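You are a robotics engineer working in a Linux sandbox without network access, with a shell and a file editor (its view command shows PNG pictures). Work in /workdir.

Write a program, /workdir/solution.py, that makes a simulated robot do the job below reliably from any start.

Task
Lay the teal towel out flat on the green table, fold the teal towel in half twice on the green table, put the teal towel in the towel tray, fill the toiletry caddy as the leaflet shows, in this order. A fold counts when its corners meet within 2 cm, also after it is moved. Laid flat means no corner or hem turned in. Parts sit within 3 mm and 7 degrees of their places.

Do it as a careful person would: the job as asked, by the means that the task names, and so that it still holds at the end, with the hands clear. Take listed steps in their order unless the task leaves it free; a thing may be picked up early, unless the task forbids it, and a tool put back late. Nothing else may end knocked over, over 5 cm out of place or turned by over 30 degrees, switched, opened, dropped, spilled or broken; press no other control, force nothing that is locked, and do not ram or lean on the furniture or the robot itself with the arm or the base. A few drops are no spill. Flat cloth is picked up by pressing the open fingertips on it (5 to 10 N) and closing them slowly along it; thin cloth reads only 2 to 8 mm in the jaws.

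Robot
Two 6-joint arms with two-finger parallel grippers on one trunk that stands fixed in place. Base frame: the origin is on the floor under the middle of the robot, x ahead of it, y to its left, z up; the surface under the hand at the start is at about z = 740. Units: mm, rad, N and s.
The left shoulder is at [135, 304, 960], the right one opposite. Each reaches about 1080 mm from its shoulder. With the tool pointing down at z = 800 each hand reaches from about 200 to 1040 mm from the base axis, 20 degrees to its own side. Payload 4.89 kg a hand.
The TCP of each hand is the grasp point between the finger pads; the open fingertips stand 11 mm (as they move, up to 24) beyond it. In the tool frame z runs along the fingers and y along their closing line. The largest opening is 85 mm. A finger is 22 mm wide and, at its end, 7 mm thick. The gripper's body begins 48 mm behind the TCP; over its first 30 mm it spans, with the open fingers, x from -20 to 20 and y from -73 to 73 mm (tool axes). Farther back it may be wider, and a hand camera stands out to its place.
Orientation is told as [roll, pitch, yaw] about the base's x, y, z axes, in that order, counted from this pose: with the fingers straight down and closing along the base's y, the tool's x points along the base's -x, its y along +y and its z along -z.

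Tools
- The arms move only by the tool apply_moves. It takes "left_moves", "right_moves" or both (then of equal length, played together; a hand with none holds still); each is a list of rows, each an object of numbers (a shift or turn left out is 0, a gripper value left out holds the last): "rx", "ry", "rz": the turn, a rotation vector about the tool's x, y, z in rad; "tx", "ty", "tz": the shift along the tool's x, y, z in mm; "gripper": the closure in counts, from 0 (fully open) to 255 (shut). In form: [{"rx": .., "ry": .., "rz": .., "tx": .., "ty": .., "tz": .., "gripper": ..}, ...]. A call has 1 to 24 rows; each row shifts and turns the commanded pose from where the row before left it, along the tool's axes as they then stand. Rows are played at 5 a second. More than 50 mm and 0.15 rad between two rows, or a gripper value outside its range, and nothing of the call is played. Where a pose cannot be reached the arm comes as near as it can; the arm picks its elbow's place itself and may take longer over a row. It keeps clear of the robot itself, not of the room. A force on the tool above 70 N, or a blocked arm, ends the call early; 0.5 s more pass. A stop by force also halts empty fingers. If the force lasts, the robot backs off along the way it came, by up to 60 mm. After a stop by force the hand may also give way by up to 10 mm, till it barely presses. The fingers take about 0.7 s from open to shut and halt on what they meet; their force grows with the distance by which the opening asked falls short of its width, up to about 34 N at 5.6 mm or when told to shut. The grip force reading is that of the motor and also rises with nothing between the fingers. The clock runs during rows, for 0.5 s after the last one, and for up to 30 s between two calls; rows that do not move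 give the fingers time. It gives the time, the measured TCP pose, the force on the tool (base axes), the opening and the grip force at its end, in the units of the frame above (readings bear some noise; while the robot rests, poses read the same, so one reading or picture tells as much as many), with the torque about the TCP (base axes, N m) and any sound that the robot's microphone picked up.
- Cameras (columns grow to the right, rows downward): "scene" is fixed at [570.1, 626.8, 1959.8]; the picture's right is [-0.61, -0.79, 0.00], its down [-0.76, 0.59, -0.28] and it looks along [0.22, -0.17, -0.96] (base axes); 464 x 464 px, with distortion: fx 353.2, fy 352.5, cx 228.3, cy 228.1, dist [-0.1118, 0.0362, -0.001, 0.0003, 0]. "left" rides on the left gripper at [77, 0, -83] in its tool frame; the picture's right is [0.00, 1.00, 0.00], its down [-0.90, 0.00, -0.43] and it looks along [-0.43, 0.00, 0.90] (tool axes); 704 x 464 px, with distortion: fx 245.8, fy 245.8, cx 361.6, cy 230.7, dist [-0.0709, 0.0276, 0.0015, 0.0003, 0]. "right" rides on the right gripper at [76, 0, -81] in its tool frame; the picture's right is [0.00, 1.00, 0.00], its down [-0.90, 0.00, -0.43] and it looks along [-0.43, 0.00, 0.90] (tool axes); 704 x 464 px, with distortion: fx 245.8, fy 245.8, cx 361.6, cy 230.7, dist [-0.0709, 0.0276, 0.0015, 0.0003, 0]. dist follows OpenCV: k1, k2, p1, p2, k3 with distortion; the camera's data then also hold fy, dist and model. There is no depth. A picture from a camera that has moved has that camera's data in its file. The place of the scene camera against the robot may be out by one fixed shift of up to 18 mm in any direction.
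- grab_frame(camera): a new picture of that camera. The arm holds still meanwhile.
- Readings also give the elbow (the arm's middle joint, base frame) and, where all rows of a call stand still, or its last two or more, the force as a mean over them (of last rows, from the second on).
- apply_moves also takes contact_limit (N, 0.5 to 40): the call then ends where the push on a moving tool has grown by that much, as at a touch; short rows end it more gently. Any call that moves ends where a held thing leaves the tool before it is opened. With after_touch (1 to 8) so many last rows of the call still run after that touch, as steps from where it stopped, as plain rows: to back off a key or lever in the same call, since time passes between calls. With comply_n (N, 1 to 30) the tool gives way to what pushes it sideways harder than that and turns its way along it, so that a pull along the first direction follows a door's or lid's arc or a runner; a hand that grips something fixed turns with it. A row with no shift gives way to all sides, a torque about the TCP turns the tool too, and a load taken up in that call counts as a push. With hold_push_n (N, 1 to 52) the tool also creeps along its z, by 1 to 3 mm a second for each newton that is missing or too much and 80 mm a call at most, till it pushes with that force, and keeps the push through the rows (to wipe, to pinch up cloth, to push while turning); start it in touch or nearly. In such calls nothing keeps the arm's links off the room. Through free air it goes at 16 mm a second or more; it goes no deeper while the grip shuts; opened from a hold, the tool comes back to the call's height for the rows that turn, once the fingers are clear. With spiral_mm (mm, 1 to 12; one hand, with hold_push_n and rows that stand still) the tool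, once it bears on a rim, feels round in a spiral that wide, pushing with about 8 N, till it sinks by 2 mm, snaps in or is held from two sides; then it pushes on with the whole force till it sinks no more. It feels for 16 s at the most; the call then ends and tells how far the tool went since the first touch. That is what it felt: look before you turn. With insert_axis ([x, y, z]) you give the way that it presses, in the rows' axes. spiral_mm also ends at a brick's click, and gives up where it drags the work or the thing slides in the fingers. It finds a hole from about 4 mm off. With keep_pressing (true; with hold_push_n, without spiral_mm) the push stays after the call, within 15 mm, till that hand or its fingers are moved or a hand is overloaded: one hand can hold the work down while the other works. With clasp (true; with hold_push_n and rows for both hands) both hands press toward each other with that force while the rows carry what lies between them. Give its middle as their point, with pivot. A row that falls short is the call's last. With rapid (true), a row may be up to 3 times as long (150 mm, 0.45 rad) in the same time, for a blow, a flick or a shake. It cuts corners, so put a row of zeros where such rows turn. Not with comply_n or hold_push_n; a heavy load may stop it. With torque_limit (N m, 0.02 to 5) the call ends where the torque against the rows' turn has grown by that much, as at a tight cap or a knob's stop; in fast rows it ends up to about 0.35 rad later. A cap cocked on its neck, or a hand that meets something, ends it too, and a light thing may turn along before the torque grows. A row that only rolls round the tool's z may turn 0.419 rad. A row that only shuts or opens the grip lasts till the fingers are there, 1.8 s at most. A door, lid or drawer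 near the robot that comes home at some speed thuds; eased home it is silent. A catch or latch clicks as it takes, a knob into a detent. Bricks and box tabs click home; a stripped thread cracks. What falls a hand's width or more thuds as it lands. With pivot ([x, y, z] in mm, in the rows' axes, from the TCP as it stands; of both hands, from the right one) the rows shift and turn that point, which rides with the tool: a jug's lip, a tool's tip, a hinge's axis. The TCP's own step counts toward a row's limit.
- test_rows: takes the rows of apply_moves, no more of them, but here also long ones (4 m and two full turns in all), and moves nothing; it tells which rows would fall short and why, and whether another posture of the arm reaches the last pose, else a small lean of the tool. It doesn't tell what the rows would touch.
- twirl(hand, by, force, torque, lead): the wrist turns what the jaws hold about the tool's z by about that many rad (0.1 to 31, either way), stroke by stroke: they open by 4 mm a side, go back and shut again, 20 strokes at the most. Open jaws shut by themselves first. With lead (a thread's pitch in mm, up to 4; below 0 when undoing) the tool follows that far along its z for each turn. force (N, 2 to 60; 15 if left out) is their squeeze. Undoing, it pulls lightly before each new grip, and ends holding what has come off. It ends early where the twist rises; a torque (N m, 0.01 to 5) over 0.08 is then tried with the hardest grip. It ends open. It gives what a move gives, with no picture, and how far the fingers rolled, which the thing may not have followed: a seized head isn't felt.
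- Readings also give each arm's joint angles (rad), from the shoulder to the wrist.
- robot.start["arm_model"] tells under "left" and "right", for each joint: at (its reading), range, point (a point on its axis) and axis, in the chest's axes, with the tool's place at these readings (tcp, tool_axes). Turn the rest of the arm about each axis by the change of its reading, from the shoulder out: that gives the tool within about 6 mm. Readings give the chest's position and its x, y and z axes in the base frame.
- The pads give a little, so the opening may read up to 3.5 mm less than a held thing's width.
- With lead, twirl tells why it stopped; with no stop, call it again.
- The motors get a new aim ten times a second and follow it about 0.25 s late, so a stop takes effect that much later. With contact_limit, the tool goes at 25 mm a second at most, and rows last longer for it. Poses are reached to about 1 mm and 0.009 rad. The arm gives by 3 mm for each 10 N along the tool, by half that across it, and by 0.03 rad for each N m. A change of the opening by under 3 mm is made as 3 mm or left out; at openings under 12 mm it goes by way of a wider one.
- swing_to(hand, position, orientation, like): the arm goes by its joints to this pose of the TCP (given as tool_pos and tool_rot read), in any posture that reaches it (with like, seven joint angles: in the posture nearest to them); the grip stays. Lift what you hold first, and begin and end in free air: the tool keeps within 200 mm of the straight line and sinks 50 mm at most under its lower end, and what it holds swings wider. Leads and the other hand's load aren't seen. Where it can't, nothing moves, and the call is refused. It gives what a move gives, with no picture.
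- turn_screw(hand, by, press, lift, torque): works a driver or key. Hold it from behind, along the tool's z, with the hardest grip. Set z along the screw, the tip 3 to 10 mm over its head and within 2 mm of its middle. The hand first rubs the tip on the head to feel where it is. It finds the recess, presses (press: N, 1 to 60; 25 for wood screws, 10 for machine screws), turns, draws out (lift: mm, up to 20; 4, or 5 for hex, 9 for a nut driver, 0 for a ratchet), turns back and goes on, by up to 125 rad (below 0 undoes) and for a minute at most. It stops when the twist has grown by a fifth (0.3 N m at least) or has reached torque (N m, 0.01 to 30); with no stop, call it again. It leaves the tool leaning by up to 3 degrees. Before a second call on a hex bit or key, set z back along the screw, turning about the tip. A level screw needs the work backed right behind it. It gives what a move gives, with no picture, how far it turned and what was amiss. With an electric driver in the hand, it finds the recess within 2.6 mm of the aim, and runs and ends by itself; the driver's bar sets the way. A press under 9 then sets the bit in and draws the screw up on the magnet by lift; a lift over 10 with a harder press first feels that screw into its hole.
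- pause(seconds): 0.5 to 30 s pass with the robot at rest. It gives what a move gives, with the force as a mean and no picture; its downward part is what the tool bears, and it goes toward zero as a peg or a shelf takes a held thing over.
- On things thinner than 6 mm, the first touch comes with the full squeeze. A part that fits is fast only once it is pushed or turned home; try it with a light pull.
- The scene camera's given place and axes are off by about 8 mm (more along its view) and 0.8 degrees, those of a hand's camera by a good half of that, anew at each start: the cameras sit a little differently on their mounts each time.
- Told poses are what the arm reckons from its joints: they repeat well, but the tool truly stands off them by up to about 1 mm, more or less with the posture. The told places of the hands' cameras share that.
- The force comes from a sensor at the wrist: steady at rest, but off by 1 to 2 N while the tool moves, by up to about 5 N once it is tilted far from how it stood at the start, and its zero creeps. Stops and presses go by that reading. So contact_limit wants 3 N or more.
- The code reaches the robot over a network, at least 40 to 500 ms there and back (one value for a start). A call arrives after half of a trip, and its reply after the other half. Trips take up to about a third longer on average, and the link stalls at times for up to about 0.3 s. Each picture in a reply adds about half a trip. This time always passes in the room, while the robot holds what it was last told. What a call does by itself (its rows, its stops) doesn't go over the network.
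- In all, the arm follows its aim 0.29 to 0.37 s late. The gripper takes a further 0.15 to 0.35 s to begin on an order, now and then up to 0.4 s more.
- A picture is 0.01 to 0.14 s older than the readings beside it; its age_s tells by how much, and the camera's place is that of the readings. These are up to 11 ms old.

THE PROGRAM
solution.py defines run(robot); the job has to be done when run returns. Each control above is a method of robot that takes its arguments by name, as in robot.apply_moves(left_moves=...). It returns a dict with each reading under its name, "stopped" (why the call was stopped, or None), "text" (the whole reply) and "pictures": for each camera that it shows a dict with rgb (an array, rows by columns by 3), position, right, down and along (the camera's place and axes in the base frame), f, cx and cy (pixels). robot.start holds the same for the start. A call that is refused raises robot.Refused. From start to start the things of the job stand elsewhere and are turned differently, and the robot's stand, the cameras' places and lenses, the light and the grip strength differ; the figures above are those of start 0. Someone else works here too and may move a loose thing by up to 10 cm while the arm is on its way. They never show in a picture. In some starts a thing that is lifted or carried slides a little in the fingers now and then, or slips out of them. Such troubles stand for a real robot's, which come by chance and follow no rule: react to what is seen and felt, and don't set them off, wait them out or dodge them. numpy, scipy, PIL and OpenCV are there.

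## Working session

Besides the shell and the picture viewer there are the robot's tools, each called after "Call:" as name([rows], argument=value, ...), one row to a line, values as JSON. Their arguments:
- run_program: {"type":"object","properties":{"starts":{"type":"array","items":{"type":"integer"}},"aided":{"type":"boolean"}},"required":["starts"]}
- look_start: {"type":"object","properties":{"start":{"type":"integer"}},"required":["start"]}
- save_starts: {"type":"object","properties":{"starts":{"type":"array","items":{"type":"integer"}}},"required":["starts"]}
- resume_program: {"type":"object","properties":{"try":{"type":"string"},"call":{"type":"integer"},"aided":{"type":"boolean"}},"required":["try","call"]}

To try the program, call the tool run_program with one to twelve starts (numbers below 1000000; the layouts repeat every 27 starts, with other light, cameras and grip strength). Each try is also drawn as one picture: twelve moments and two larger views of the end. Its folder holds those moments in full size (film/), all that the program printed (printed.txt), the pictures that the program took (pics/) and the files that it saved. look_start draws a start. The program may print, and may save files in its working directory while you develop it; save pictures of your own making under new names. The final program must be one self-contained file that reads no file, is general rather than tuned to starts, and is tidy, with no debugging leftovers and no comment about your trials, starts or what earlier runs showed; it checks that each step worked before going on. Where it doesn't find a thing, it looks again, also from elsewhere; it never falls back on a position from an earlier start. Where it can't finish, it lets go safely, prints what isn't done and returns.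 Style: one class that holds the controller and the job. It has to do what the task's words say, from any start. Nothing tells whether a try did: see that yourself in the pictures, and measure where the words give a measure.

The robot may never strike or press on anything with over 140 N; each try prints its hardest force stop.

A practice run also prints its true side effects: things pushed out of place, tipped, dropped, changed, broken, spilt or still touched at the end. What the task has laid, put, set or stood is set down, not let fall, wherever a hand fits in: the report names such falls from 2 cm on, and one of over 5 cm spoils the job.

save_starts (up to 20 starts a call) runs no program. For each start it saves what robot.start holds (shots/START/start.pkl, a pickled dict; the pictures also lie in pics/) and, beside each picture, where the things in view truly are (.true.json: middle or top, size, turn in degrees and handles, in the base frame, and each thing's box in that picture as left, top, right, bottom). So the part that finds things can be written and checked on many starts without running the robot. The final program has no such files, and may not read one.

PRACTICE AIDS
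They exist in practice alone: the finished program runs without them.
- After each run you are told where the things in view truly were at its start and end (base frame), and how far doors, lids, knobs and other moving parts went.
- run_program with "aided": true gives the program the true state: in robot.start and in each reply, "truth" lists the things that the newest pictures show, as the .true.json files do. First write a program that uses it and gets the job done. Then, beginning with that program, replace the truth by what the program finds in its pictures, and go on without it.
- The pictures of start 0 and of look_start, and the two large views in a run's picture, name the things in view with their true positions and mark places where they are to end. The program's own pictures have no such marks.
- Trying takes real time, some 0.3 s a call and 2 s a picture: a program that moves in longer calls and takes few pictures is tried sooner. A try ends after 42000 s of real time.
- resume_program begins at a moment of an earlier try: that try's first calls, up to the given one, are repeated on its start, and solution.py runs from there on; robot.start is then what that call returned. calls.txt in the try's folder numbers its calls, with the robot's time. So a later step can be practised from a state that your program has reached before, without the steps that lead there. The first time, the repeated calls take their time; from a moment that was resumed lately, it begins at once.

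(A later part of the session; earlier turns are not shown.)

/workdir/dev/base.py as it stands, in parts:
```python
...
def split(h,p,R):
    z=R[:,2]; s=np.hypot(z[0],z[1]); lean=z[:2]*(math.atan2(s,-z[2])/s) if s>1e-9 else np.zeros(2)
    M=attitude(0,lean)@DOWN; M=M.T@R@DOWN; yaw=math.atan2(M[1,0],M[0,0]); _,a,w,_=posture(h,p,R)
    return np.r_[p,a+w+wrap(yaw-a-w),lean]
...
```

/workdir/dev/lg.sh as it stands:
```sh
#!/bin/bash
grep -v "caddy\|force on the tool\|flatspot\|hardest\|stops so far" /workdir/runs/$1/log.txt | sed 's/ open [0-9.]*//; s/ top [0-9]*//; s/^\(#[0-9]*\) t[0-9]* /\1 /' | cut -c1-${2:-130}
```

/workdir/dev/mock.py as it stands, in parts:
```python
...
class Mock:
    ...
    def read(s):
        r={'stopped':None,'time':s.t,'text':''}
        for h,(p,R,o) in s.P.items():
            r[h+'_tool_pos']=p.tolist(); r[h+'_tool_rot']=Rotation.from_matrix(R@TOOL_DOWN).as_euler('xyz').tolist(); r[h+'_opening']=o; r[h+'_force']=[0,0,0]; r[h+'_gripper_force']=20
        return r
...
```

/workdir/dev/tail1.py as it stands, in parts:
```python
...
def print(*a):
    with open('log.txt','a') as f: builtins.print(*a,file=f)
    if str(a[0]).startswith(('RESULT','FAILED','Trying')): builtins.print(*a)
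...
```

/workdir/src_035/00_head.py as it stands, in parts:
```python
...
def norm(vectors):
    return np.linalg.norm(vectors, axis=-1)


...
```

```bash
cd /workdir; awk '/def open_out/,/def fold_over|# ---.*folding/' src_029/30_towel.py; for s in 15 13 2; do dev/lg.sh 029_start$s 130 | grep -v "area" | sed -n '5,26p'; done
```

```text
    def open_out(self, shape, depth):
        """Get hold of a diagonal, from it of a long edge, from that of a short edge, and lay the towel out.

        The lowest point of a hanging towel is a corner. Below two corners that are held apart, the other two
        hang free; laid on the table they can be pinched up cleanly.
        """
        self.pinch({'left': outward('left', self.world(self.first_grip(shape, depth)))})
        u = self.lane_edge()
        hang = np.array([u + 135.0, 200])
        hang[0] -= self.strain('right', hang, 1040)
        self.carry(*({'left': outward('left', self.world(*station))} for station in (
            (self.tip('left')[:2], 110), ((shape.line.mean(0) + hang) / 2, 380), (hang, 520), (hang, 640))), step=30)
        end = np.array([u + 25, 360, -.45])
        width = self.take_diagonal(hang, end)
        self.lay_flaps(end, width, ((250, 290), (200, 230), (70, 115), (0, 65)))
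        self.let_go(['right'])
        self.move({'right': outward('right', self.world(end[:2] + (-30, -240), 150), .45)}, opening=85, rest=2)
        corner, _ = self.corner_near([self.look('right')], end[:2] + (14, -235), 80)
        self.pinch({'right': outward('right', self.world(corner.point + 28 * corner.inward))})
        width = norm(self.tip('left') - self.tip('right')) - 10
        end = np.array([u + 42, 300, 0])
        self.carry(self.apart(end, width, 165, 130), self.apart(end, width, 240, 380), step=25, rest=6)
        self.lay_flaps(end, width, ((240, 295), (190, 245), (80, 165), (0, 125)))
        self.let_go(['left'])
        self.take_flap(end[:2] + (-20, -200))

    def apart(self, end, width, back, height):
        """Both hands a width apart, some way back from a spot that the right hand is to end at."""
        return {hand: outward(hand, self.world(placed(end, (offset, -back)), height), lean)
                for hand, offset, lean in (('right', 0, .8), ('left', width, 0))}

    def lay_flaps(self, end, width, path):
        self.carry(*(self.apart(end, width, *station) for station in path), step=25)

    def take_diagonal(self, hang, end):
        """Take the lowest corner by turns till the hands hold opposite ones; gives the distance between them."""
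        for holder, taker, side in (('left', 'right', 190), ('right', 'left', -190)) * 2:
            self.take_tail(taker, self.tip(holder)[:2])
            width = norm(self.tip('left') - self.tip('right')) - 8
            self.carry(self.apart(end, width, 250, 380), step=25, rest=6)
            if width > 425:
                return width
            self.carry({taker: outward(taker, self.world(hang, 640)),
                        holder: outward(holder, self.world(hang + (side, 0), 610))}, step=25)
            self.set_fingers([holder], 60)
            self.move({holder: outward(holder, self.world(hang + (1.3 * side, -100), 560), .8)})
        raise RuntimeError('no two opposite corners were caught')

    def take_tail(self, hand, hang):
        """Clamp the lowest corner of the towel that hangs from the other hand over a point of the table."""
        toward = azimuth(hand, self.world(hang)) - .9 * (hand == 'left')
        ahead = raised(unit(toward), 0)
        aside = np.cross(UP, ahead)

        def level(tip, lean, roll=0.0):
            return {hand: outward(hand, tip, lean, roll) if hand == 'right' else aim(hand, tip, toward + PI, toward, lean)}

        sideways, heights = np.meshgrid(np.arange(-170, 171, 1.5), np.arange(40, 470, 1.5))
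        curtain = self.world(hang) + heights[..., None] * UP + sideways[..., None] * aside
        for _ in range(3):
            rays = []
            for side in (-60, 60):
                self.move(level(self.world(hang, 260) - 230 * ahead + side * aside, 1.45, .2), opening=85, rest=5)
                view = self.look(hand)
                rays.append([(view['position'], tip) for tip in lowest_tips(sample(view, view['tint'], curtain)[..., 0] < -.125, curtain)])
            crossings = [crossing(*pair) for pair in itertools.product(*rays)]
            if not crossings:
                raise RuntimeError('the hanging towel was not found')
            tail = min(crossings, key=lambda found: found[0][2] + 5 * found[1] + .5 * norm(self.on_table(found[0]) - hang))[0]
            self.move(level(tail - 80 * ahead + 32 * UP, 1.25), level(tail + 16 * ahead + 16 * UP, 1.25), step=25)
            self.set_fingers([hand], 0)
            if self.has_cloth(hand):
                return
        raise RuntimeError("the towel's lowest corner was not caught")

    def take_flap(self, expected):
        """With the left hand, take the corner that shares a short edge with the right hand's; then spread the towel."""
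        corner, _ = self.corner_near(self.overview(expected + (40, -20), 300, 40), expected, 80)
        turn = bearing(corner.inward) - PI / 4
        right, left = self.tip('right')[:2], corner.point + turned((10, INSET), turn)
        self.pinch({'left': self.square(right, left, 0, PI / 2 - turn)['left']})
        width = min(norm(self.tip('left') - self.tip('right')), 225)

        def held(offset, height, back):
            return {'right': outward('right', self.world(right + offset, height), .5),
                    'left': self.square(right, right + offset + width * unit(-back), height, back)['left']}

        self.carry({'left': self.square(right, left, 90, PI / 2 - turn)['left'], 'right': self.pose('right')},
                   held((20, -10), 200, .42 * PI), held((25, -60), 380, .2 * PI), held((20, -180), 460, 0), step=30, rest=0)
        self.spread(width, stretch=True)

    # ------------------------------------------------------------ folding
#35  carry l(-69,203,635) | (10,154,400) (-100,207,143) (-131,174,245) (-68,200,638)
#42 tail right (-64,215,156) o2.7 | (17,181,398) (-62,214,139) (-111,241,247) (-68,200,638)
#43  carry r(-287,135,380) l(139,-70,381) | (-16,26,193) (-292,135,363) (-151,70,157) (139,-72,385)
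#44  carry r(-179,360,65) l(246,156,66) | (24,109,4) (-182,359,48) (-139,110,3) (246,154,69)
#46  letgo (28,106,4) (-160,407,6) (-135,110,3) (246,154,69)
#48 NEAR (-164,125) (28,106,4) (-160,407,6) (-135,110,3) (246,154,69)
      found [-132.6  108.8] f4
#52 pinch r(-115,132,4) o6.2
#53  carry r(-159,61,377) l(196,60,380) | (224,96,117) (-186,59,112) (-172,60,362) (195,58,383)
#54  carry r(-162,300,125) l(198,301,127) | (217,124,3) (-189,101,3) (-172,296,109) (198,298,129)
#56  letgo (217,129,3) (-190,100,3) (-173,297,109) (189,243,31)
#60 NEAR (-181,100) (217,129,3) (-190,100,3) (-173,297,109) (189,243,31)
      found [-192.3   97.8] f11
#64 pinch l(-184,116,4) o3.5
#65  carry l(81,121,453) OFF(3,1,-7) r(-142,120,459) | (94,78,66) (91,120,450) (-157,119,447) (-120,207,99)
#66  carry r(-118,-60,425) l(102,-60,426) | (118,-126,39) (111,-61,422) (-133,-58,412) (-79,20,65)
#68  carry r(-142,215,104) l(104,214,104) | (96,-24,-134) (113,212,100) (-155,212,95) (-186,15,-79)
#69   drape {'lead': -4.9, 'width': 245.0}
#70  carry r(-142,409,15) l(102,414,13) | (93,26,3) (111,414,12) (-153,404,5) (-199,87,3)
#72  letgo (93,26,3) (119,434,18) (-112,475,7) (-199,87,3)
#77 SEE (93,26,3) (119,434,18) (-112,475,7) (-199,87,3)
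#79 NEAR (93,28) (93,26,3) (119,434,18) (-112,475,7) (-199,87,3)
#36  carry l(-128,200,637) | (-76,161,390) (-123,192,147) (-128,234,259) (-125,202,637)
#43 tail right (-108,188,176) o2.9 | (-47,179,391) (-113,183,144) (-170,245,260) (-124,203,637)
#44  carry r(-290,136,380) l(119,-62,380) | (-46,39,213) (-306,135,351) (-182,63,158) (124,-61,380)
#45  carry r(-181,360,65) l(225,163,66) | (3,141,3) (-197,356,37) (-158,128,3) (230,165,66)
#47  letgo (8,133,4) (-167,421,6) (-152,126,3) (230,165,65)
#49 NEAR (-167,125) (8,133,4) (-167,421,6) (-152,126,3) (230,165,65)
      found [-142.4  129. ] f4
#53 pinch r(-122,150,11) o0.0
the fingers did not catch the towel
#62  letgo (-35,329,3) (-124,92,3) (-18,192,3) (-76,397,9)
#66 SEE (-35,329,3) (-124,92,3) (-18,192,3) (-76,397,9)
#71 pinch l(1,327,6) o8.0
#73  carry l(-124,198,637) OFF(2,5,-3) | (-123,248,591) (-110,190,253) (-187,177,224) (-148,200,458)
#79 tail right (-182,189,261) o2.4 | (-124,247,590) (-110,197,253) (-172,181,223) (-149,204,459)
#80  carry r(-290,136,380) l(47,-27,382) | (85,6,323) (-219,90,125) (-302,146,346) (-17,15,223)
#81  carry r(-182,205,641) OFF(-34,-41,1) l(61,200,610) | (81,267,590) (-194,205,383) (-183,212,606) (32,256,440)
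#89 tail left (-175,163,232) o3.5 | (-171,164,201) (-213,232,386) (-185,215,607) (-200,281,349)
#90  carry r(-290,135,380) l(72,-40,381) | (49,-56,371) (-163,70,149) (-300,143,346) (7,38,249)
#91  carry l(-128,202,639) r(-319,200,610) | (-141,179,622) (-259,220,349) (-336,211,579) (-71,218,480)
#99 tail right (-113,240,259) o3.2 | (-142,180,622) (-169,215,295) (-119,241,226) (-144,156,491)
#100  carry r(-290,135,380) l(48,-28,380) | (23,-42,370) (-190,92,155) (-310,139,354) (-8,41,239)
#101  carry r(-180,205,640) OFF(-33,-40,0) l(62,200,609) | (48,185,587) (-182,203,404) (-189,204,608) (56,202,457)
#35  carry l(-62,201,636) | (5,145,401) (-93,213,143) (-99,206,240) (-61,199,639)
#42 tail right (-59,210,163) o3.2 | (22,192,397) (-73,213,140) (-112,221,242) (-61,199,639)
#43  carry r(-281,134,380) l(138,-68,381) | (-34,20,204) (-304,135,365) (-167,61,167) (139,-69,385)
#44  carry r(-172,360,65) l(247,158,66) | (21,134,7) (-196,355,50) (-139,131,4) (248,155,69)
#46  letgo (25,128,7) (-146,419,7) (-135,132,4) (248,155,69)
#48 NEAR (-158,125) (25,128,7) (-146,419,7) (-135,132,4) (248,155,69)
      found [-133.2  132.2] f3
#52 pinch r(-114,153,5) o6.4
#53  carry r(-154,58,376) l(202,60,380) | (230,84,115) (-180,60,109) (-167,59,359) (202,59,383)
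#54  carry r(-154,301,126) l(204,299,124) | (200,85,42) (-192,102,3) (-166,299,109) (204,297,127)
#56  letgo (203,97,45) (-192,102,3) (-165,298,110) (189,243,39)
#60 NEAR (-175,100) (203,97,45) (-192,102,3) (-165,298,109) (189,243,39)
      found [-191.3  103.4] f5
#64 pinch l(-179,119,3) o4.1
#65  carry l(89,122,454) OFF(3,0,-6) r(-134,121,460) | (103,111,65) (107,120,456) (-149,121,447) (-24,126,105)
#66  carry r(-139,-60,425) l(81,-60,425) | (98,-37,36) (100,-61,425) (-153,-58,413) (-33,-27,70)
#68  carry r(-159,217,107) l(81,215,104) | (45,-17,-127) (100,214,104) (-174,215,100) (-54,-10,-67)
#69   drape {'lead': -22.6, 'width': 237.8}
#70  carry r(-156,391,13) l(81,414,13) | (95,35,3) (100,412,17) (-170,387,6) (-22,73,3)
#72  letgo (95,35,3) (89,448,11) (-161,436,34) (-22,75,3)
#77 SEE (95,35,3) (89,448,11) (-159,436,35) (-22,75,3)
#82 pinch l(82,47,3) o2.8
```

```bash
cd /workdir; ls src_031; awk '/def open_out/,/def take_flap/' runs/031_start0/solution.py | head -90; for d in runs/031_start*; do echo "$(basename $d): $(grep -E "RESULT flat|RESULT.*MOVED|hardest|^the |^there |^no |^a corner" $d/log.txt | awk '/RESULT flat/{print; exit} {print}' | sed 's/#[0-9]* t[0-9]* //' | cut -c1-70 | tr '\n' ';' | cut -c1-250)"; done
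```

```text
    def open_out(self, shape, attempt):
        """Get hold of a diagonal and draw the two corners that hang below it onto the table; go on with one of them."""
        width = self.take_diagonal(self.first_corner(shape, attempt // 2), INSET + 8 * (attempt % 2))
        end = np.array([self.flat_spot()[0] + 35, 360, -.35])
        self.carry({'right': outward('right', self.world(self.tip('right')[:2] + (10, 0), 170), .5)}, step=30, rest=0)
        for path, rest in ((((100, 380), (250, 380)), 6), (((250, 290), (200, 230), (70, 115), (0, 55)), 1)):
            self.carry(*({hand: outward(hand, self.world(placed(end, (offset, -back)), height), lean)
                          for hand, offset, lean in (('right', 0, .8), ('left', width, 0))} for back, height in path),
                       step=25, rest=rest)
        self.let_go(['left'])
        self.take_flap(end[:2] + (55, -235))

    def take_flap(self, expected):
031_start0: no diagonal of the towel was found;the fingers did not catch the towel;the fingers did not catch the towel;the fingers did not catch the towel;RESULT MOVED #203 toiletry caddy [14.0, 11.0, 0.0];the fingers did not catch the towel;the towel slipped fr
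031_start1: the fingers did not catch the towel;the fingers did not catch the towel;no diagonal of the towel was found;the fingers did not catch the towel;the fingers did not catch the towel;the fingers did not catch the towel;RESULT flat t1041;
031_start12: the fingers did not catch the towel;the fingers did not catch the towel;the fingers did not catch the towel;the fingers did not catch the towel;the fingers did not catch the towel;the towel slipped from the fingers;a corner of the towel is not where 
031_start13: the fingers did not catch the towel;the fingers did not catch the towel;the towel slipped from the fingers;the towel slipped from the fingers;the towel slipped from the fingers;the fingers did not catch the towel;the fingers did not catch the towel;t
031_start15: the fingers did not catch the towel;the fingers did not catch the towel;RESULT MOVED #163 toiletry caddy [12.0, -28.0, 5.0];the fingers did not catch the towel;RESULT MOVED #164 toiletry caddy [-11.0, -15.0, -3.0];the fingers did not catch the towel;
031_start16: the towel slipped from the fingers;the fingers did not catch the towel;the fingers did not catch the towel;the fingers did not catch the towel;the fingers did not catch the towel;the fingers did not catch the towel;the fingers did not catch the towel
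031_start18: the fingers did not catch the towel;the fingers did not catch the towel;the fingers did not catch the towel;the fingers did not catch the towel;the towel slipped from the fingers;the fingers did not catch the towel;the fingers did not catch the towel
031_start20: the fingers did not catch the towel;the fingers did not catch the towel;the fingers did not catch the towel;the fingers did not catch the towel;the fingers did not catch the towel;the fingers did not catch the towel;no diagonal of the towel was found
031_start22: the fingers did not catch the towel;the fingers did not catch the towel;the fingers did not catch the towel;the fingers did not catch the towel;no diagonal of the towel was found;the towel slipped from the fingers;the fingers did not catch the towel;
031_start26: the fingers did not catch the towel;the fingers did not catch the towel;the fingers did not catch the towel;the fingers did not catch the towel;a corner of the towel is not where it should be;the fingers did not catch the towel;the fingers did not ca
031_start7: the fingers did not catch the towel;the fingers did not catch the towel;the fingers did not catch the towel;RESULT MOVED #146 toiletry caddy [-5.0, -3.0, 0.0];the fingers did not catch the towel;the fingers did not catch the towel;the fingers did not
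031_start9: the fingers did not catch the towel;the towel slipped from the fingers;no diagonal of the towel was found;the fingers did not catch the towel;the fingers did not catch the towel;no diagonal of the towel was found;the fingers did not catch the towel;a
```

```bash
cd /workdir; cat > dev/stack.py <<'EOF'
import re,glob,sys,numpy as np
tup=lambda l:np.array([[float(x) for x in m.split(',')] for m in re.findall(r'\((-?\d+,-?\d+,-?\d+)\)',l)])
for run in sys.argv[1:]:
  for f in sorted(glob.glob(f'/workdir/runs/{run}_start*/log.txt')):
    L=[l for l in open(f).read().split('\n') if l.startswith('#')]
    for i,l in enumerate(L[:-1]):
        if ' tray [' in l and 'preslide' in L[i+1]:
            print(f[14:-8],l.split('tray')[1].split('(')[0]); o=tup(L[i+1])[-4:,2].argsort()
            for m in L[i+1:i+9]:
                if 'NEAR' in m: continue
                Q=tup(m)
                if len(Q)<4: break
                h=Q[0] if len(Q)>4 else None; Q=Q[-4:][o]; c=Q.mean(0) if h is None else h
                print('   %-9s max %2.0f 3d %2.0f'%(m.split()[2],max(np.linalg.norm(a[:2]-b[:2]) for a in Q for b in Q),max(np.linalg.norm(a-b) for a in Q for b in Q)),'at',c.round().astype(int).tolist(),' '.join('(%d,%d,%d)'%tuple((q-c).round()) for q in Q))
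                if 'SEE' in m: break
EOF
python3 dev/stack.py 032 035; grep -h -B2 "only one layer" runs/035_start*/log.txt | grep "pinch\|side" | cut -c1-100; grep -h "side inset" runs/035_start*/log.txt | cut -c1-130
```

```text
032_start13  [331.4 219.3  -4.5] 
   preslide  max 34 3d 38 at [30, 55, 15] (-6,-7,-12) (7,-16,-5) (7,7,4) (-7,15,12)
   slid      max 23 3d 50 at [30, -26, 0] (-6,2,-23) (5,-12,-19) (8,1,16) (-7,8,25)
   carry     max 36 3d 37 at [-59, 43, 245] (7,-8,0) (29,-31,14) (28,-6,12) (17,3,8)
   carry     max 36 3d 37 at [269, 145, 228] (-11,-2,2) (-38,-19,15) (-15,-26,14) (-2,-18,9)
   carry     max 33 3d 36 at [269, 144, 48] (-9,-4,4) (-26,-23,25) (-3,-26,19) (6,-16,11)
032_start15  [301.7 241.4  27.2] 
   preslide  max 26 3d 32 at [23, 54, 12] (13,11,-9) (0,-7,-8) (-5,-2,5) (-9,-2,11)
   slid      max 26 3d 32 at [24, -35, -8] (10,14,-6) (0,-3,-12) (-4,-5,6) (-6,-6,12)
   carry     max 17 3d 17 at [-84, 42, 244] (38,-18,12) (29,-32,13) (26,-29,15) (26,-29,18)
   carry     max 19 3d 19 at [281, 117, 229] (-10,-41,11) (-28,-34,12) (-23,-32,14) (-21,-31,17)
   carry     max 17 3d 17 at [288, 144, 48] (1,-38,21) (-16,-36,23) (-14,-31,23) (-11,-29,25)
   SEE       max 26 3d 30 at [270, 103, 14] (16,-8,-6) (-6,-3,-6) (-5,5,2) (-6,6,8)
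032_start16  [334.  213.1 -20. ] 
   preslide  max 15 3d 25 at [36, 52, 16] (4,0,-10) (2,-8,-6) (1,4,4) (-6,4,12)
   slid      max 16 3d 42 at [38, -33, -8] (4,9,-16) (0,-1,-16) (0,-4,8) (-4,-5,23)
   carry     max 26 3d 27 at [-63, 42, 245] (26,-8,5) (25,-34,12) (26,-25,17) (23,-16,16)
   carry     max 26 3d 27 at [305, 186, 228] (-14,-24,5) (-39,-16,11) (-28,-24,16) (-19,-22,15)
   carry     max 26 3d 28 at [254, 157, 48] (-17,-19,12) (-39,-5,22) (-28,-14,26) (-18,-14,22)
   SEE       max 22 3d 33 at [117, 105, 12] (0,-5,-10) (-4,12,-10) (0,0,4) (5,-8,16)
032_start20  [295.1 237.6 -22.1] 
   preslide  max 16 3d 24 at [50, 60, 14] (4,6,-9) (4,-7,-5) (-4,-3,0) (-6,5,13)
   slid      max 15 3d 38 at [52, -30, -12] (2,8,-8) (2,-2,-13) (-2,-2,-2) (-4,-6,24)
   carry     max 34 3d 36 at [-46, 42, 246] (25,-1,2) (27,-35,12) (30,-33,17) (23,-20,16)
   carry     max 36 3d 38 at [212, 183, 227] (-4,-23,2) (-40,-19,14) (-37,-22,18) (-22,-21,16)
   carry     max 35 3d 39 at [214, 185, 48] (-10,-20,7) (-42,-6,25) (-37,-10,28) (-22,-13,23)
   SEE       max 20 3d 27 at [150, 166, 27] (0,4,-17) (-6,5,6) (-4,-2,5) (10,-8,6)
032_start9  [298.8 211.6   1.8] 
   preslide  max 23 3d 28 at [22, 56, 15] (4,2,-11) (10,-6,-6) (-2,0,7) (-10,5,11)
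   slid      max 23 3d 41 at [24, -32, -9] (2,14,-17) (8,0,-14) (-2,-10,11) (-8,-4,19)
   carry     max 34 3d 35 at [-79, 42, 245] (27,-1,4) (35,-34,14) (30,-30,21) (25,-19,17)
   carry     max 33 3d 34 at [361, 280, 233] (-8,-24,4) (-41,-25,14) (-35,-22,21) (-23,-20,17)
   carry     max 31 3d 35 at [246, 131, 48] (-2,-25,9) (-32,-32,25) (-25,-25,30) (-15,-22,23)
   SEE       max 21 3d 26 at [203, 73, 20] (6,-7,-10) (-8,-5,-6) (-4,2,6) (6,10,10)
035_start15  [301.2 240.8  27.2] 
   preslide  max 15 3d 20 at [34, 45, 14] (0,3,-11) (-4,-8,-3) (0,-2,5) (2,6,9)
   slid      max 19 3d 35 at [34, -36, -6] (0,12,-16) (-4,-6,-10) (2,-8,10) (4,2,16)
   carry     max 25 3d 28 at [-63, 42, 245] (18,-6,2) (19,-30,11) (29,-28,15) (30,-17,16)
   carry     max 24 3d 26 at [296, 185, 229] (-4,-18,3) (-27,-25,12) (-21,-33,15) (-10,-32,16)
   carry     max 22 3d 26 at [290, 157, 48] (2,-18,7) (-18,-28,20) (-10,-34,24) (-1,-29,23)
   SEE       max 24 3d 27 at [274, 104, 19] (-2,0,-10) (-12,3,-3) (0,-4,6) (12,0,8)
035_start20  [296.1 236.9 -22.1] 
   preslide  max 12 3d 22 at [49, 43, 14] (-1,7,-10) (1,-5,-4) (2,-5,4) (-2,3,12)
   slid      max 16 3d 27 at [50, -35, -10] (-2,9,-8) (0,-2,-10) (4,-6,0) (0,-2,18)
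   carry     max 23 3d 29 at [-45, 42, 245] (13,-14,3) (23,-33,12) (29,-31,20) (20,-24,15)
   carry     max 23 3d 28 at [278, 217, 229] (-17,-9,3) (-37,-16,11) (-36,-22,19) (-26,-18,14)
   carry     max 20 3d 28 at [225, 191, 49] (-17,-4,7) (-37,-4,21) (-34,-10,28) (-24,-8,21)
   SEE       max 24 3d 26 at [182, 189, 16] (12,7,-7) (-10,6,-7) (-8,-8,3) (6,-6,11)
035_start26  [332.1 242.3   8.3] 
   preslide  max 18 3d 21 at [28, 46, 13] (-2,1,-8) (-4,-10,-3) (6,2,1) (0,7,9)
   slid      max 10 3d 35 at [28, -31, -6] (-4,4,-13) (-4,-5,-13) (6,-1,4) (2,2,21)
   carry     max 18 3d 21 at [-63, 43, 245] (12,-15,3) (15,-31,9) (28,-24,13) (22,-14,14)
   carry     max 21 3d 21 at [288, 158, 228] (-17,-8,3) (-33,-9,9) (-30,-22,12) (-16,-21,13)
   carry     max 20 3d 21 at [294, 166, 49] (-13,-11,7) (-27,-16,16) (-20,-25,21) (-8,-21,19)
   SEE       max 28 3d 31 at [266, 146, 13] (-6,14,-4) (-11,4,-4) (5,-11,-2) (12,-7,11)
#179 t487 pinch r(-175,146,6) o3.9 | x-98 l0.31
#255 t787 pinch r(-148,149,5) o10.5 | x-89 l0.22
#280 t848 pinch r(-155,149,5) o10.9 | x-89 l0.22
#305 t909 pinch r(-159,145,5) o10.9 | x-90 l0.22
#336 t969 pinch r(-146,148,3) o7.2 | x-89 l0.22
#361 t1025 pinch r(-151,146,3) o10.4 | x-89 l0.22
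#386 t1080 pinch r(-158,143,4) o10.4 | x-89 l0.22
#507 t1452 pinch r(-163,148,7) o4.1 | x-98 l0.30
#204 t546  side inset 0 l(-171,-4,6) o4.8 (101,-16,14) (101,-14,-1) (-195,-16,8) (-189,-27,13) open 0.5 top 23
#166 t476  side inset 0 l(-110,-4,5) o5.2 (-124,-24,12) (-131,-24,9) (161,-10,1) (166,-6,5) open 0.5 top 29
#203 t591  side inset 0 l(-169,-4,6) o5.1 (-193,-21,9) (-182,-23,12) (105,-11,8) (103,-12,2) open 0.5 top 18
#240 t676  side inset 0 l(-170,-4,6) o4.7 (-188,-26,12) (-188,-16,8) (106,-13,2) (104,-19,7) open 0.49 top 21
#396 t1102  side inset 0 l(-171,-4,6) o4.7 (-186,-25,13) (-191,-20,9) (104,-13,1) (103,-13,12) open 0.48 top 27
#125 t320  side inset 0 l(-114,-4,6) o5.6 (-131,-23,12) (-135,-21,9) (161,-12,1) (159,-15,8) open 0.49 top 24
#125 t313  side inset 0 l(-163,-4,6) o4.9 (-172,-19,10) (-182,-23,11) (114,-13,1) (117,-12,10) open 0.5 top 19
#167 t437  side inset 0 l(-150,-4,6) o4.8 (-166,-21,12) (-171,-22,9) (121,-15,-6) (125,-14,1) open 0.49 top 26
#391 t1133  side inset 0 l(-155,-4,6) o4.8 (122,-16,-7) (120,-19,-3) (-172,-25,12) (-176,-21,9) open 0.49 top 24
#532 t1510  side inset 0 l(-159,-3,7) o4.8 (117,-18,0) (114,-15,-7) (-181,-17,9) (-175,-23,13) open 0.48 top 23
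#186 t501  side inset 0 l(-185,-4,6) o4.7 (92,-13,0) (90,-15,5) (-201,-27,13) (-205,-18,8) open 0.5 top 24
```

```bash
cd /workdir; cat > dev/fold1stat.py <<'EOF'
import re,glob,sys,numpy as np
np.set_printoptions(precision=1,suppress=True,linewidth=200)
tup=lambda l:np.array([[float(x) for x in m.split(',')] for m in re.findall(r'(?<!OFF)\((-?\d+,-?\d+,-?\d+)\)',l)])
f2=lambda a:' '.join('%3d'%round(x) for x in a)
rows=[]
print('             Lbot-spot ang-err slidR   slidL  | held-tip R / L      | top-tip R, L   | result R, L | pinch R, L corner-tip | open')
for run in sys.argv[1:]:
  for f in sorted(glob.glob(f'/workdir/runs/{run}_start*/log.txt')):
    L=[l for l in open(f).read().split('\n') if l.startswith('#')]
    for i,l in enumerate(L):
        if 'foldspot' not in l: continue
        e=next((j for j in range(i,min(i+16,len(L))) if 'letgo' in L[j] or 'SEE' in L[j]),None)
        if e is None or '  lower' not in L[e-2]: continue
        lo=e-2; spot=np.array([float(x) for x in L[lo].split('[')[1].strip('] ').split()])
        N=tup(L[lo-1])[-4:]; C=tup(L[lo+1]); Q=tup(L[e])[-4:]; P=tup(L[i+2]); S=tup(L[i+1])[-4:]
        z=N[:,2].argsort(); bR,bL=sorted(z[:2],key=lambda k:N[k,0]); tR,tL=sorted(z[2:],key=lambda k:N[k,0])
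        ang=np.degrees(np.arctan2(*(N[bL]-N[bR])[[1,0]]))
        r=np.r_[N[bL,:2]-spot[:2],(ang-spot[2])*5.1,(Q-N)[bR,:2],(Q-N)[bL,:2],(C[2+tR]-C[0]),(C[2+tL]-C[1]),(Q[tR]-C[0])[:2],(Q[tL]-C[1])[:2],(Q[tR]-Q[bR])[:2],(Q[tL]-Q[bL])[:2],(S[tR]-P[0])[:2],(S[tL]-P[1])[:2]]
        print(f[14:-8].replace('_start','/').ljust(7),f2(r[:3]),'|',f2(r[3:7]),'|',f2(r[7:13]),'|',f2(r[13:17]),'|',f2(r[17:21]),'|',f2(r[21:]),'|',*re.findall(r' o([\d.]+)',L[i+2]),re.findall(r'x-?\d+ l[\d.]+',L[i+2])[0],'a%.1f'%ang); rows.append(r)
print(np.mean(rows,0)); print(np.std(rows,0))
EOF
python3 dev/fold1stat.py 032 035
```

```text
             Lbot-spot ang-err slidR   slidL  | held-tip R / L      | top-tip R, L   | result R, L | pinch R, L corner-tip | open
032/12    2  -1   3 |   0   0   0   0 | -11   0 -11  15  -2  -3 | -15 -23   5 -29 |  -6   8 -12  -3 | -15 -11  16 -12 | 7.6 4.0 x-12 l0.00 a0.8
032/12    4  -1   5 |   0   0   0   0 |  -6   0  -3  17  -2  -1 |  -8 -27  16 -27 |   3   4  -2   0 | -14 -12  18 -10 | 8.4 5.6 x-11 l0.04 a1.4
032/13    2   2  -1 |   0   0   0   0 |  -5   2  -1  18   0   3 | -12 -18  18 -24 |   6   6   2   0 | -17  -7  17 -12 | 8.8 6.7 x-23 l0.26 a0.4
032/15    0   1   3 |  -1   0   0   0 | -12   0  -5  10   0   5 | -14 -24   8 -26 |   0   3  -5  -1 | -18 -13  15 -11 | 6.2 5.9 x-8 l0.00 a0.2
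032/16    0   1  -1 |   0   0  -1  -1 | -10   0   4  17  -1  -2 | -14 -19  14 -25 |   0   6   1   1 | -15  -9  17 -11 | 3.6 7.1 x-8 l0.00 a1.2
032/18    2   1   2 |  -2   0   0   0 |  -6   1  -4  15  -2  -4 |  -8 -28  11 -25 |   0  -1  -7   0 | -16  -8  16  -9 | 6.8 5.9 x-23 l0.26 a1.6
032/20    1   1  -2 |   0   0   0   0 | -16   2   7  16   0  -3 | -13 -20  10 -26 |  -2   4  -5  -2 | -16  -8  17  -9 | 2.7 4.4 x-7 l0.00 a0.8
032/22    3   2   2 |   0   0   0   0 |  -6   1  -5  18  -1  -3 |  -5 -21  20 -24 |   0   6  -1  -2 | -15  -7  15 -13 | 5.3 5.3 x-23 l0.41 a7.6
032/7     1   2  -1 |   0  -3   0   0 |  -9   2  -9  10   0   9 |  -7 -25  15 -16 |   3   0   0   7 | -18  -8  14  -7 | 7.3 2.5 x-19 l0.35 a0.8
032/9     1  -1   0 |  -2   0   0   0 | -12   2   8  15   0  -1 | -11 -19  11 -26 |   0   8  -4   1 | -16  -8  15 -12 | 8.1 6.4 x-15 l0.02 a1.9
035/0     0   1   1 |   0   0   0   0 |  -7   1  -4  10   0  13 | -15 -30  12 -25 |   8  -8   1  -1 | -15 -12  17 -13 | 7.1 4.4 x-19 l0.31 a0.2
035/1     2   1   2 |  -1   0   0   0 |  -9   1  -4  14  -2   7 | -14 -22   6 -25 |   3   1  -5   2 | -14  -9  15 -11 | 7.0 3.5 x-10 l0.00 a-4.5
035/12    0   0   2 |   0   0   1  -1 |  -8   1  11  17  -2   0 |  -4 -24  17 -23 |   7   1   6   4 | -16 -11  16 -10 | 4.8 6.0 x-10 l0.00 a1.9
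035/12    2  -4  -4 |   1  -2   1   1 | -10   1  -6  14   0  -3 | -10 -17  12 -14 |   2   7  -1  15 | -16 -13  16 -10 | 7.2 2.4 x-10 l0.02 a-1.0
035/13    2   1  -1 |   0   0   0   0 |  -2  -1   3  12   0  -2 |  -6 -19  15 -23 |  12   2   1   2 | -16  -3  14 -10 | 7.2 4.0 x-19 l0.35 a1.5
035/15    3   2   1 |  -1  -1   0   0 | -10   0  -5  17  -1  -2 | -14 -27  13 -30 |   1  -5  -2  -7 | -17 -12  18 -10 | 7.4 6.2 x-8 l0.00 a0.0
035/15    4   2   2 |  -1  -1   0   0 | -12   1  -4  11   0   4 |  -7 -27  14 -25 |   5  -4  -2   0 | -17 -10  15 -12 | 6.6 5.9 x-8 l0.00 a0.2
035/16    3   1   3 |  -1   1  -1   0 |  -5   1   2  15  -2  -3 |  -8 -25  13 -28 |   5  -2  -1  -3 | -15 -11  15 -11 | 8.0 6.4 x-7 l0.00 a0.8
035/18    1   0   1 |  -1   1   0   0 |   5  -1  -1  14   0   3 |  -2 -16  14 -24 |  11   7   2   2 | -16  -9  16 -10 | 2.4 6.5 x-20 l0.30 a2.1
035/20    0   0  -2 |   0   2   0   0 | -13   1   4  14  -1  -4 |  -7 -17  17 -22 |   4   1   5   3 | -15 -10  14  -7 | 2.7 6.5 x-8 l0.00 a0.0
035/22    2   0   1 |  -1  -1   0   0 |  -9   3  -2  18  -1   0 | -13 -21  11 -28 |   2   3  -2  -1 | -18  -8  16 -12 | 5.3 4.1 x-21 l0.53 a0.4
035/22    3   0   3 |   0   0   0  -1 |  -7   2  -2  18  -1  -2 |  -5 -27  16 -28 |   7  -3   3  -1 | -16  -8  15 -13 | 3.6 6.5 x-22 l0.43 a0.6
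035/26    0   0   1 |   0   0   0   0 |  -7   1  -5  17  -1   0 | -11 -25  11 -28 |   3  -2  -1  -2 | -16 -12  19  -9 | 4.7 6.0 x-19 l0.39 a1.5
[  1.7   0.4   0.9  -0.4  -0.2   0.   -0.1  -8.1   0.9  -1.4  14.9  -0.8   0.5  -9.7 -22.7  13.  -24.8   3.2   1.8  -1.3   0.6 -16.   -9.5  15.9 -10.6]
[1.3 1.4 2.  0.7 1.  0.4 0.4 4.2 1.  5.3 2.6 0.8 4.4 3.8 4.  3.6 3.6 4.  4.4 3.9 4.1 1.1 2.3 1.3 1.7]
```

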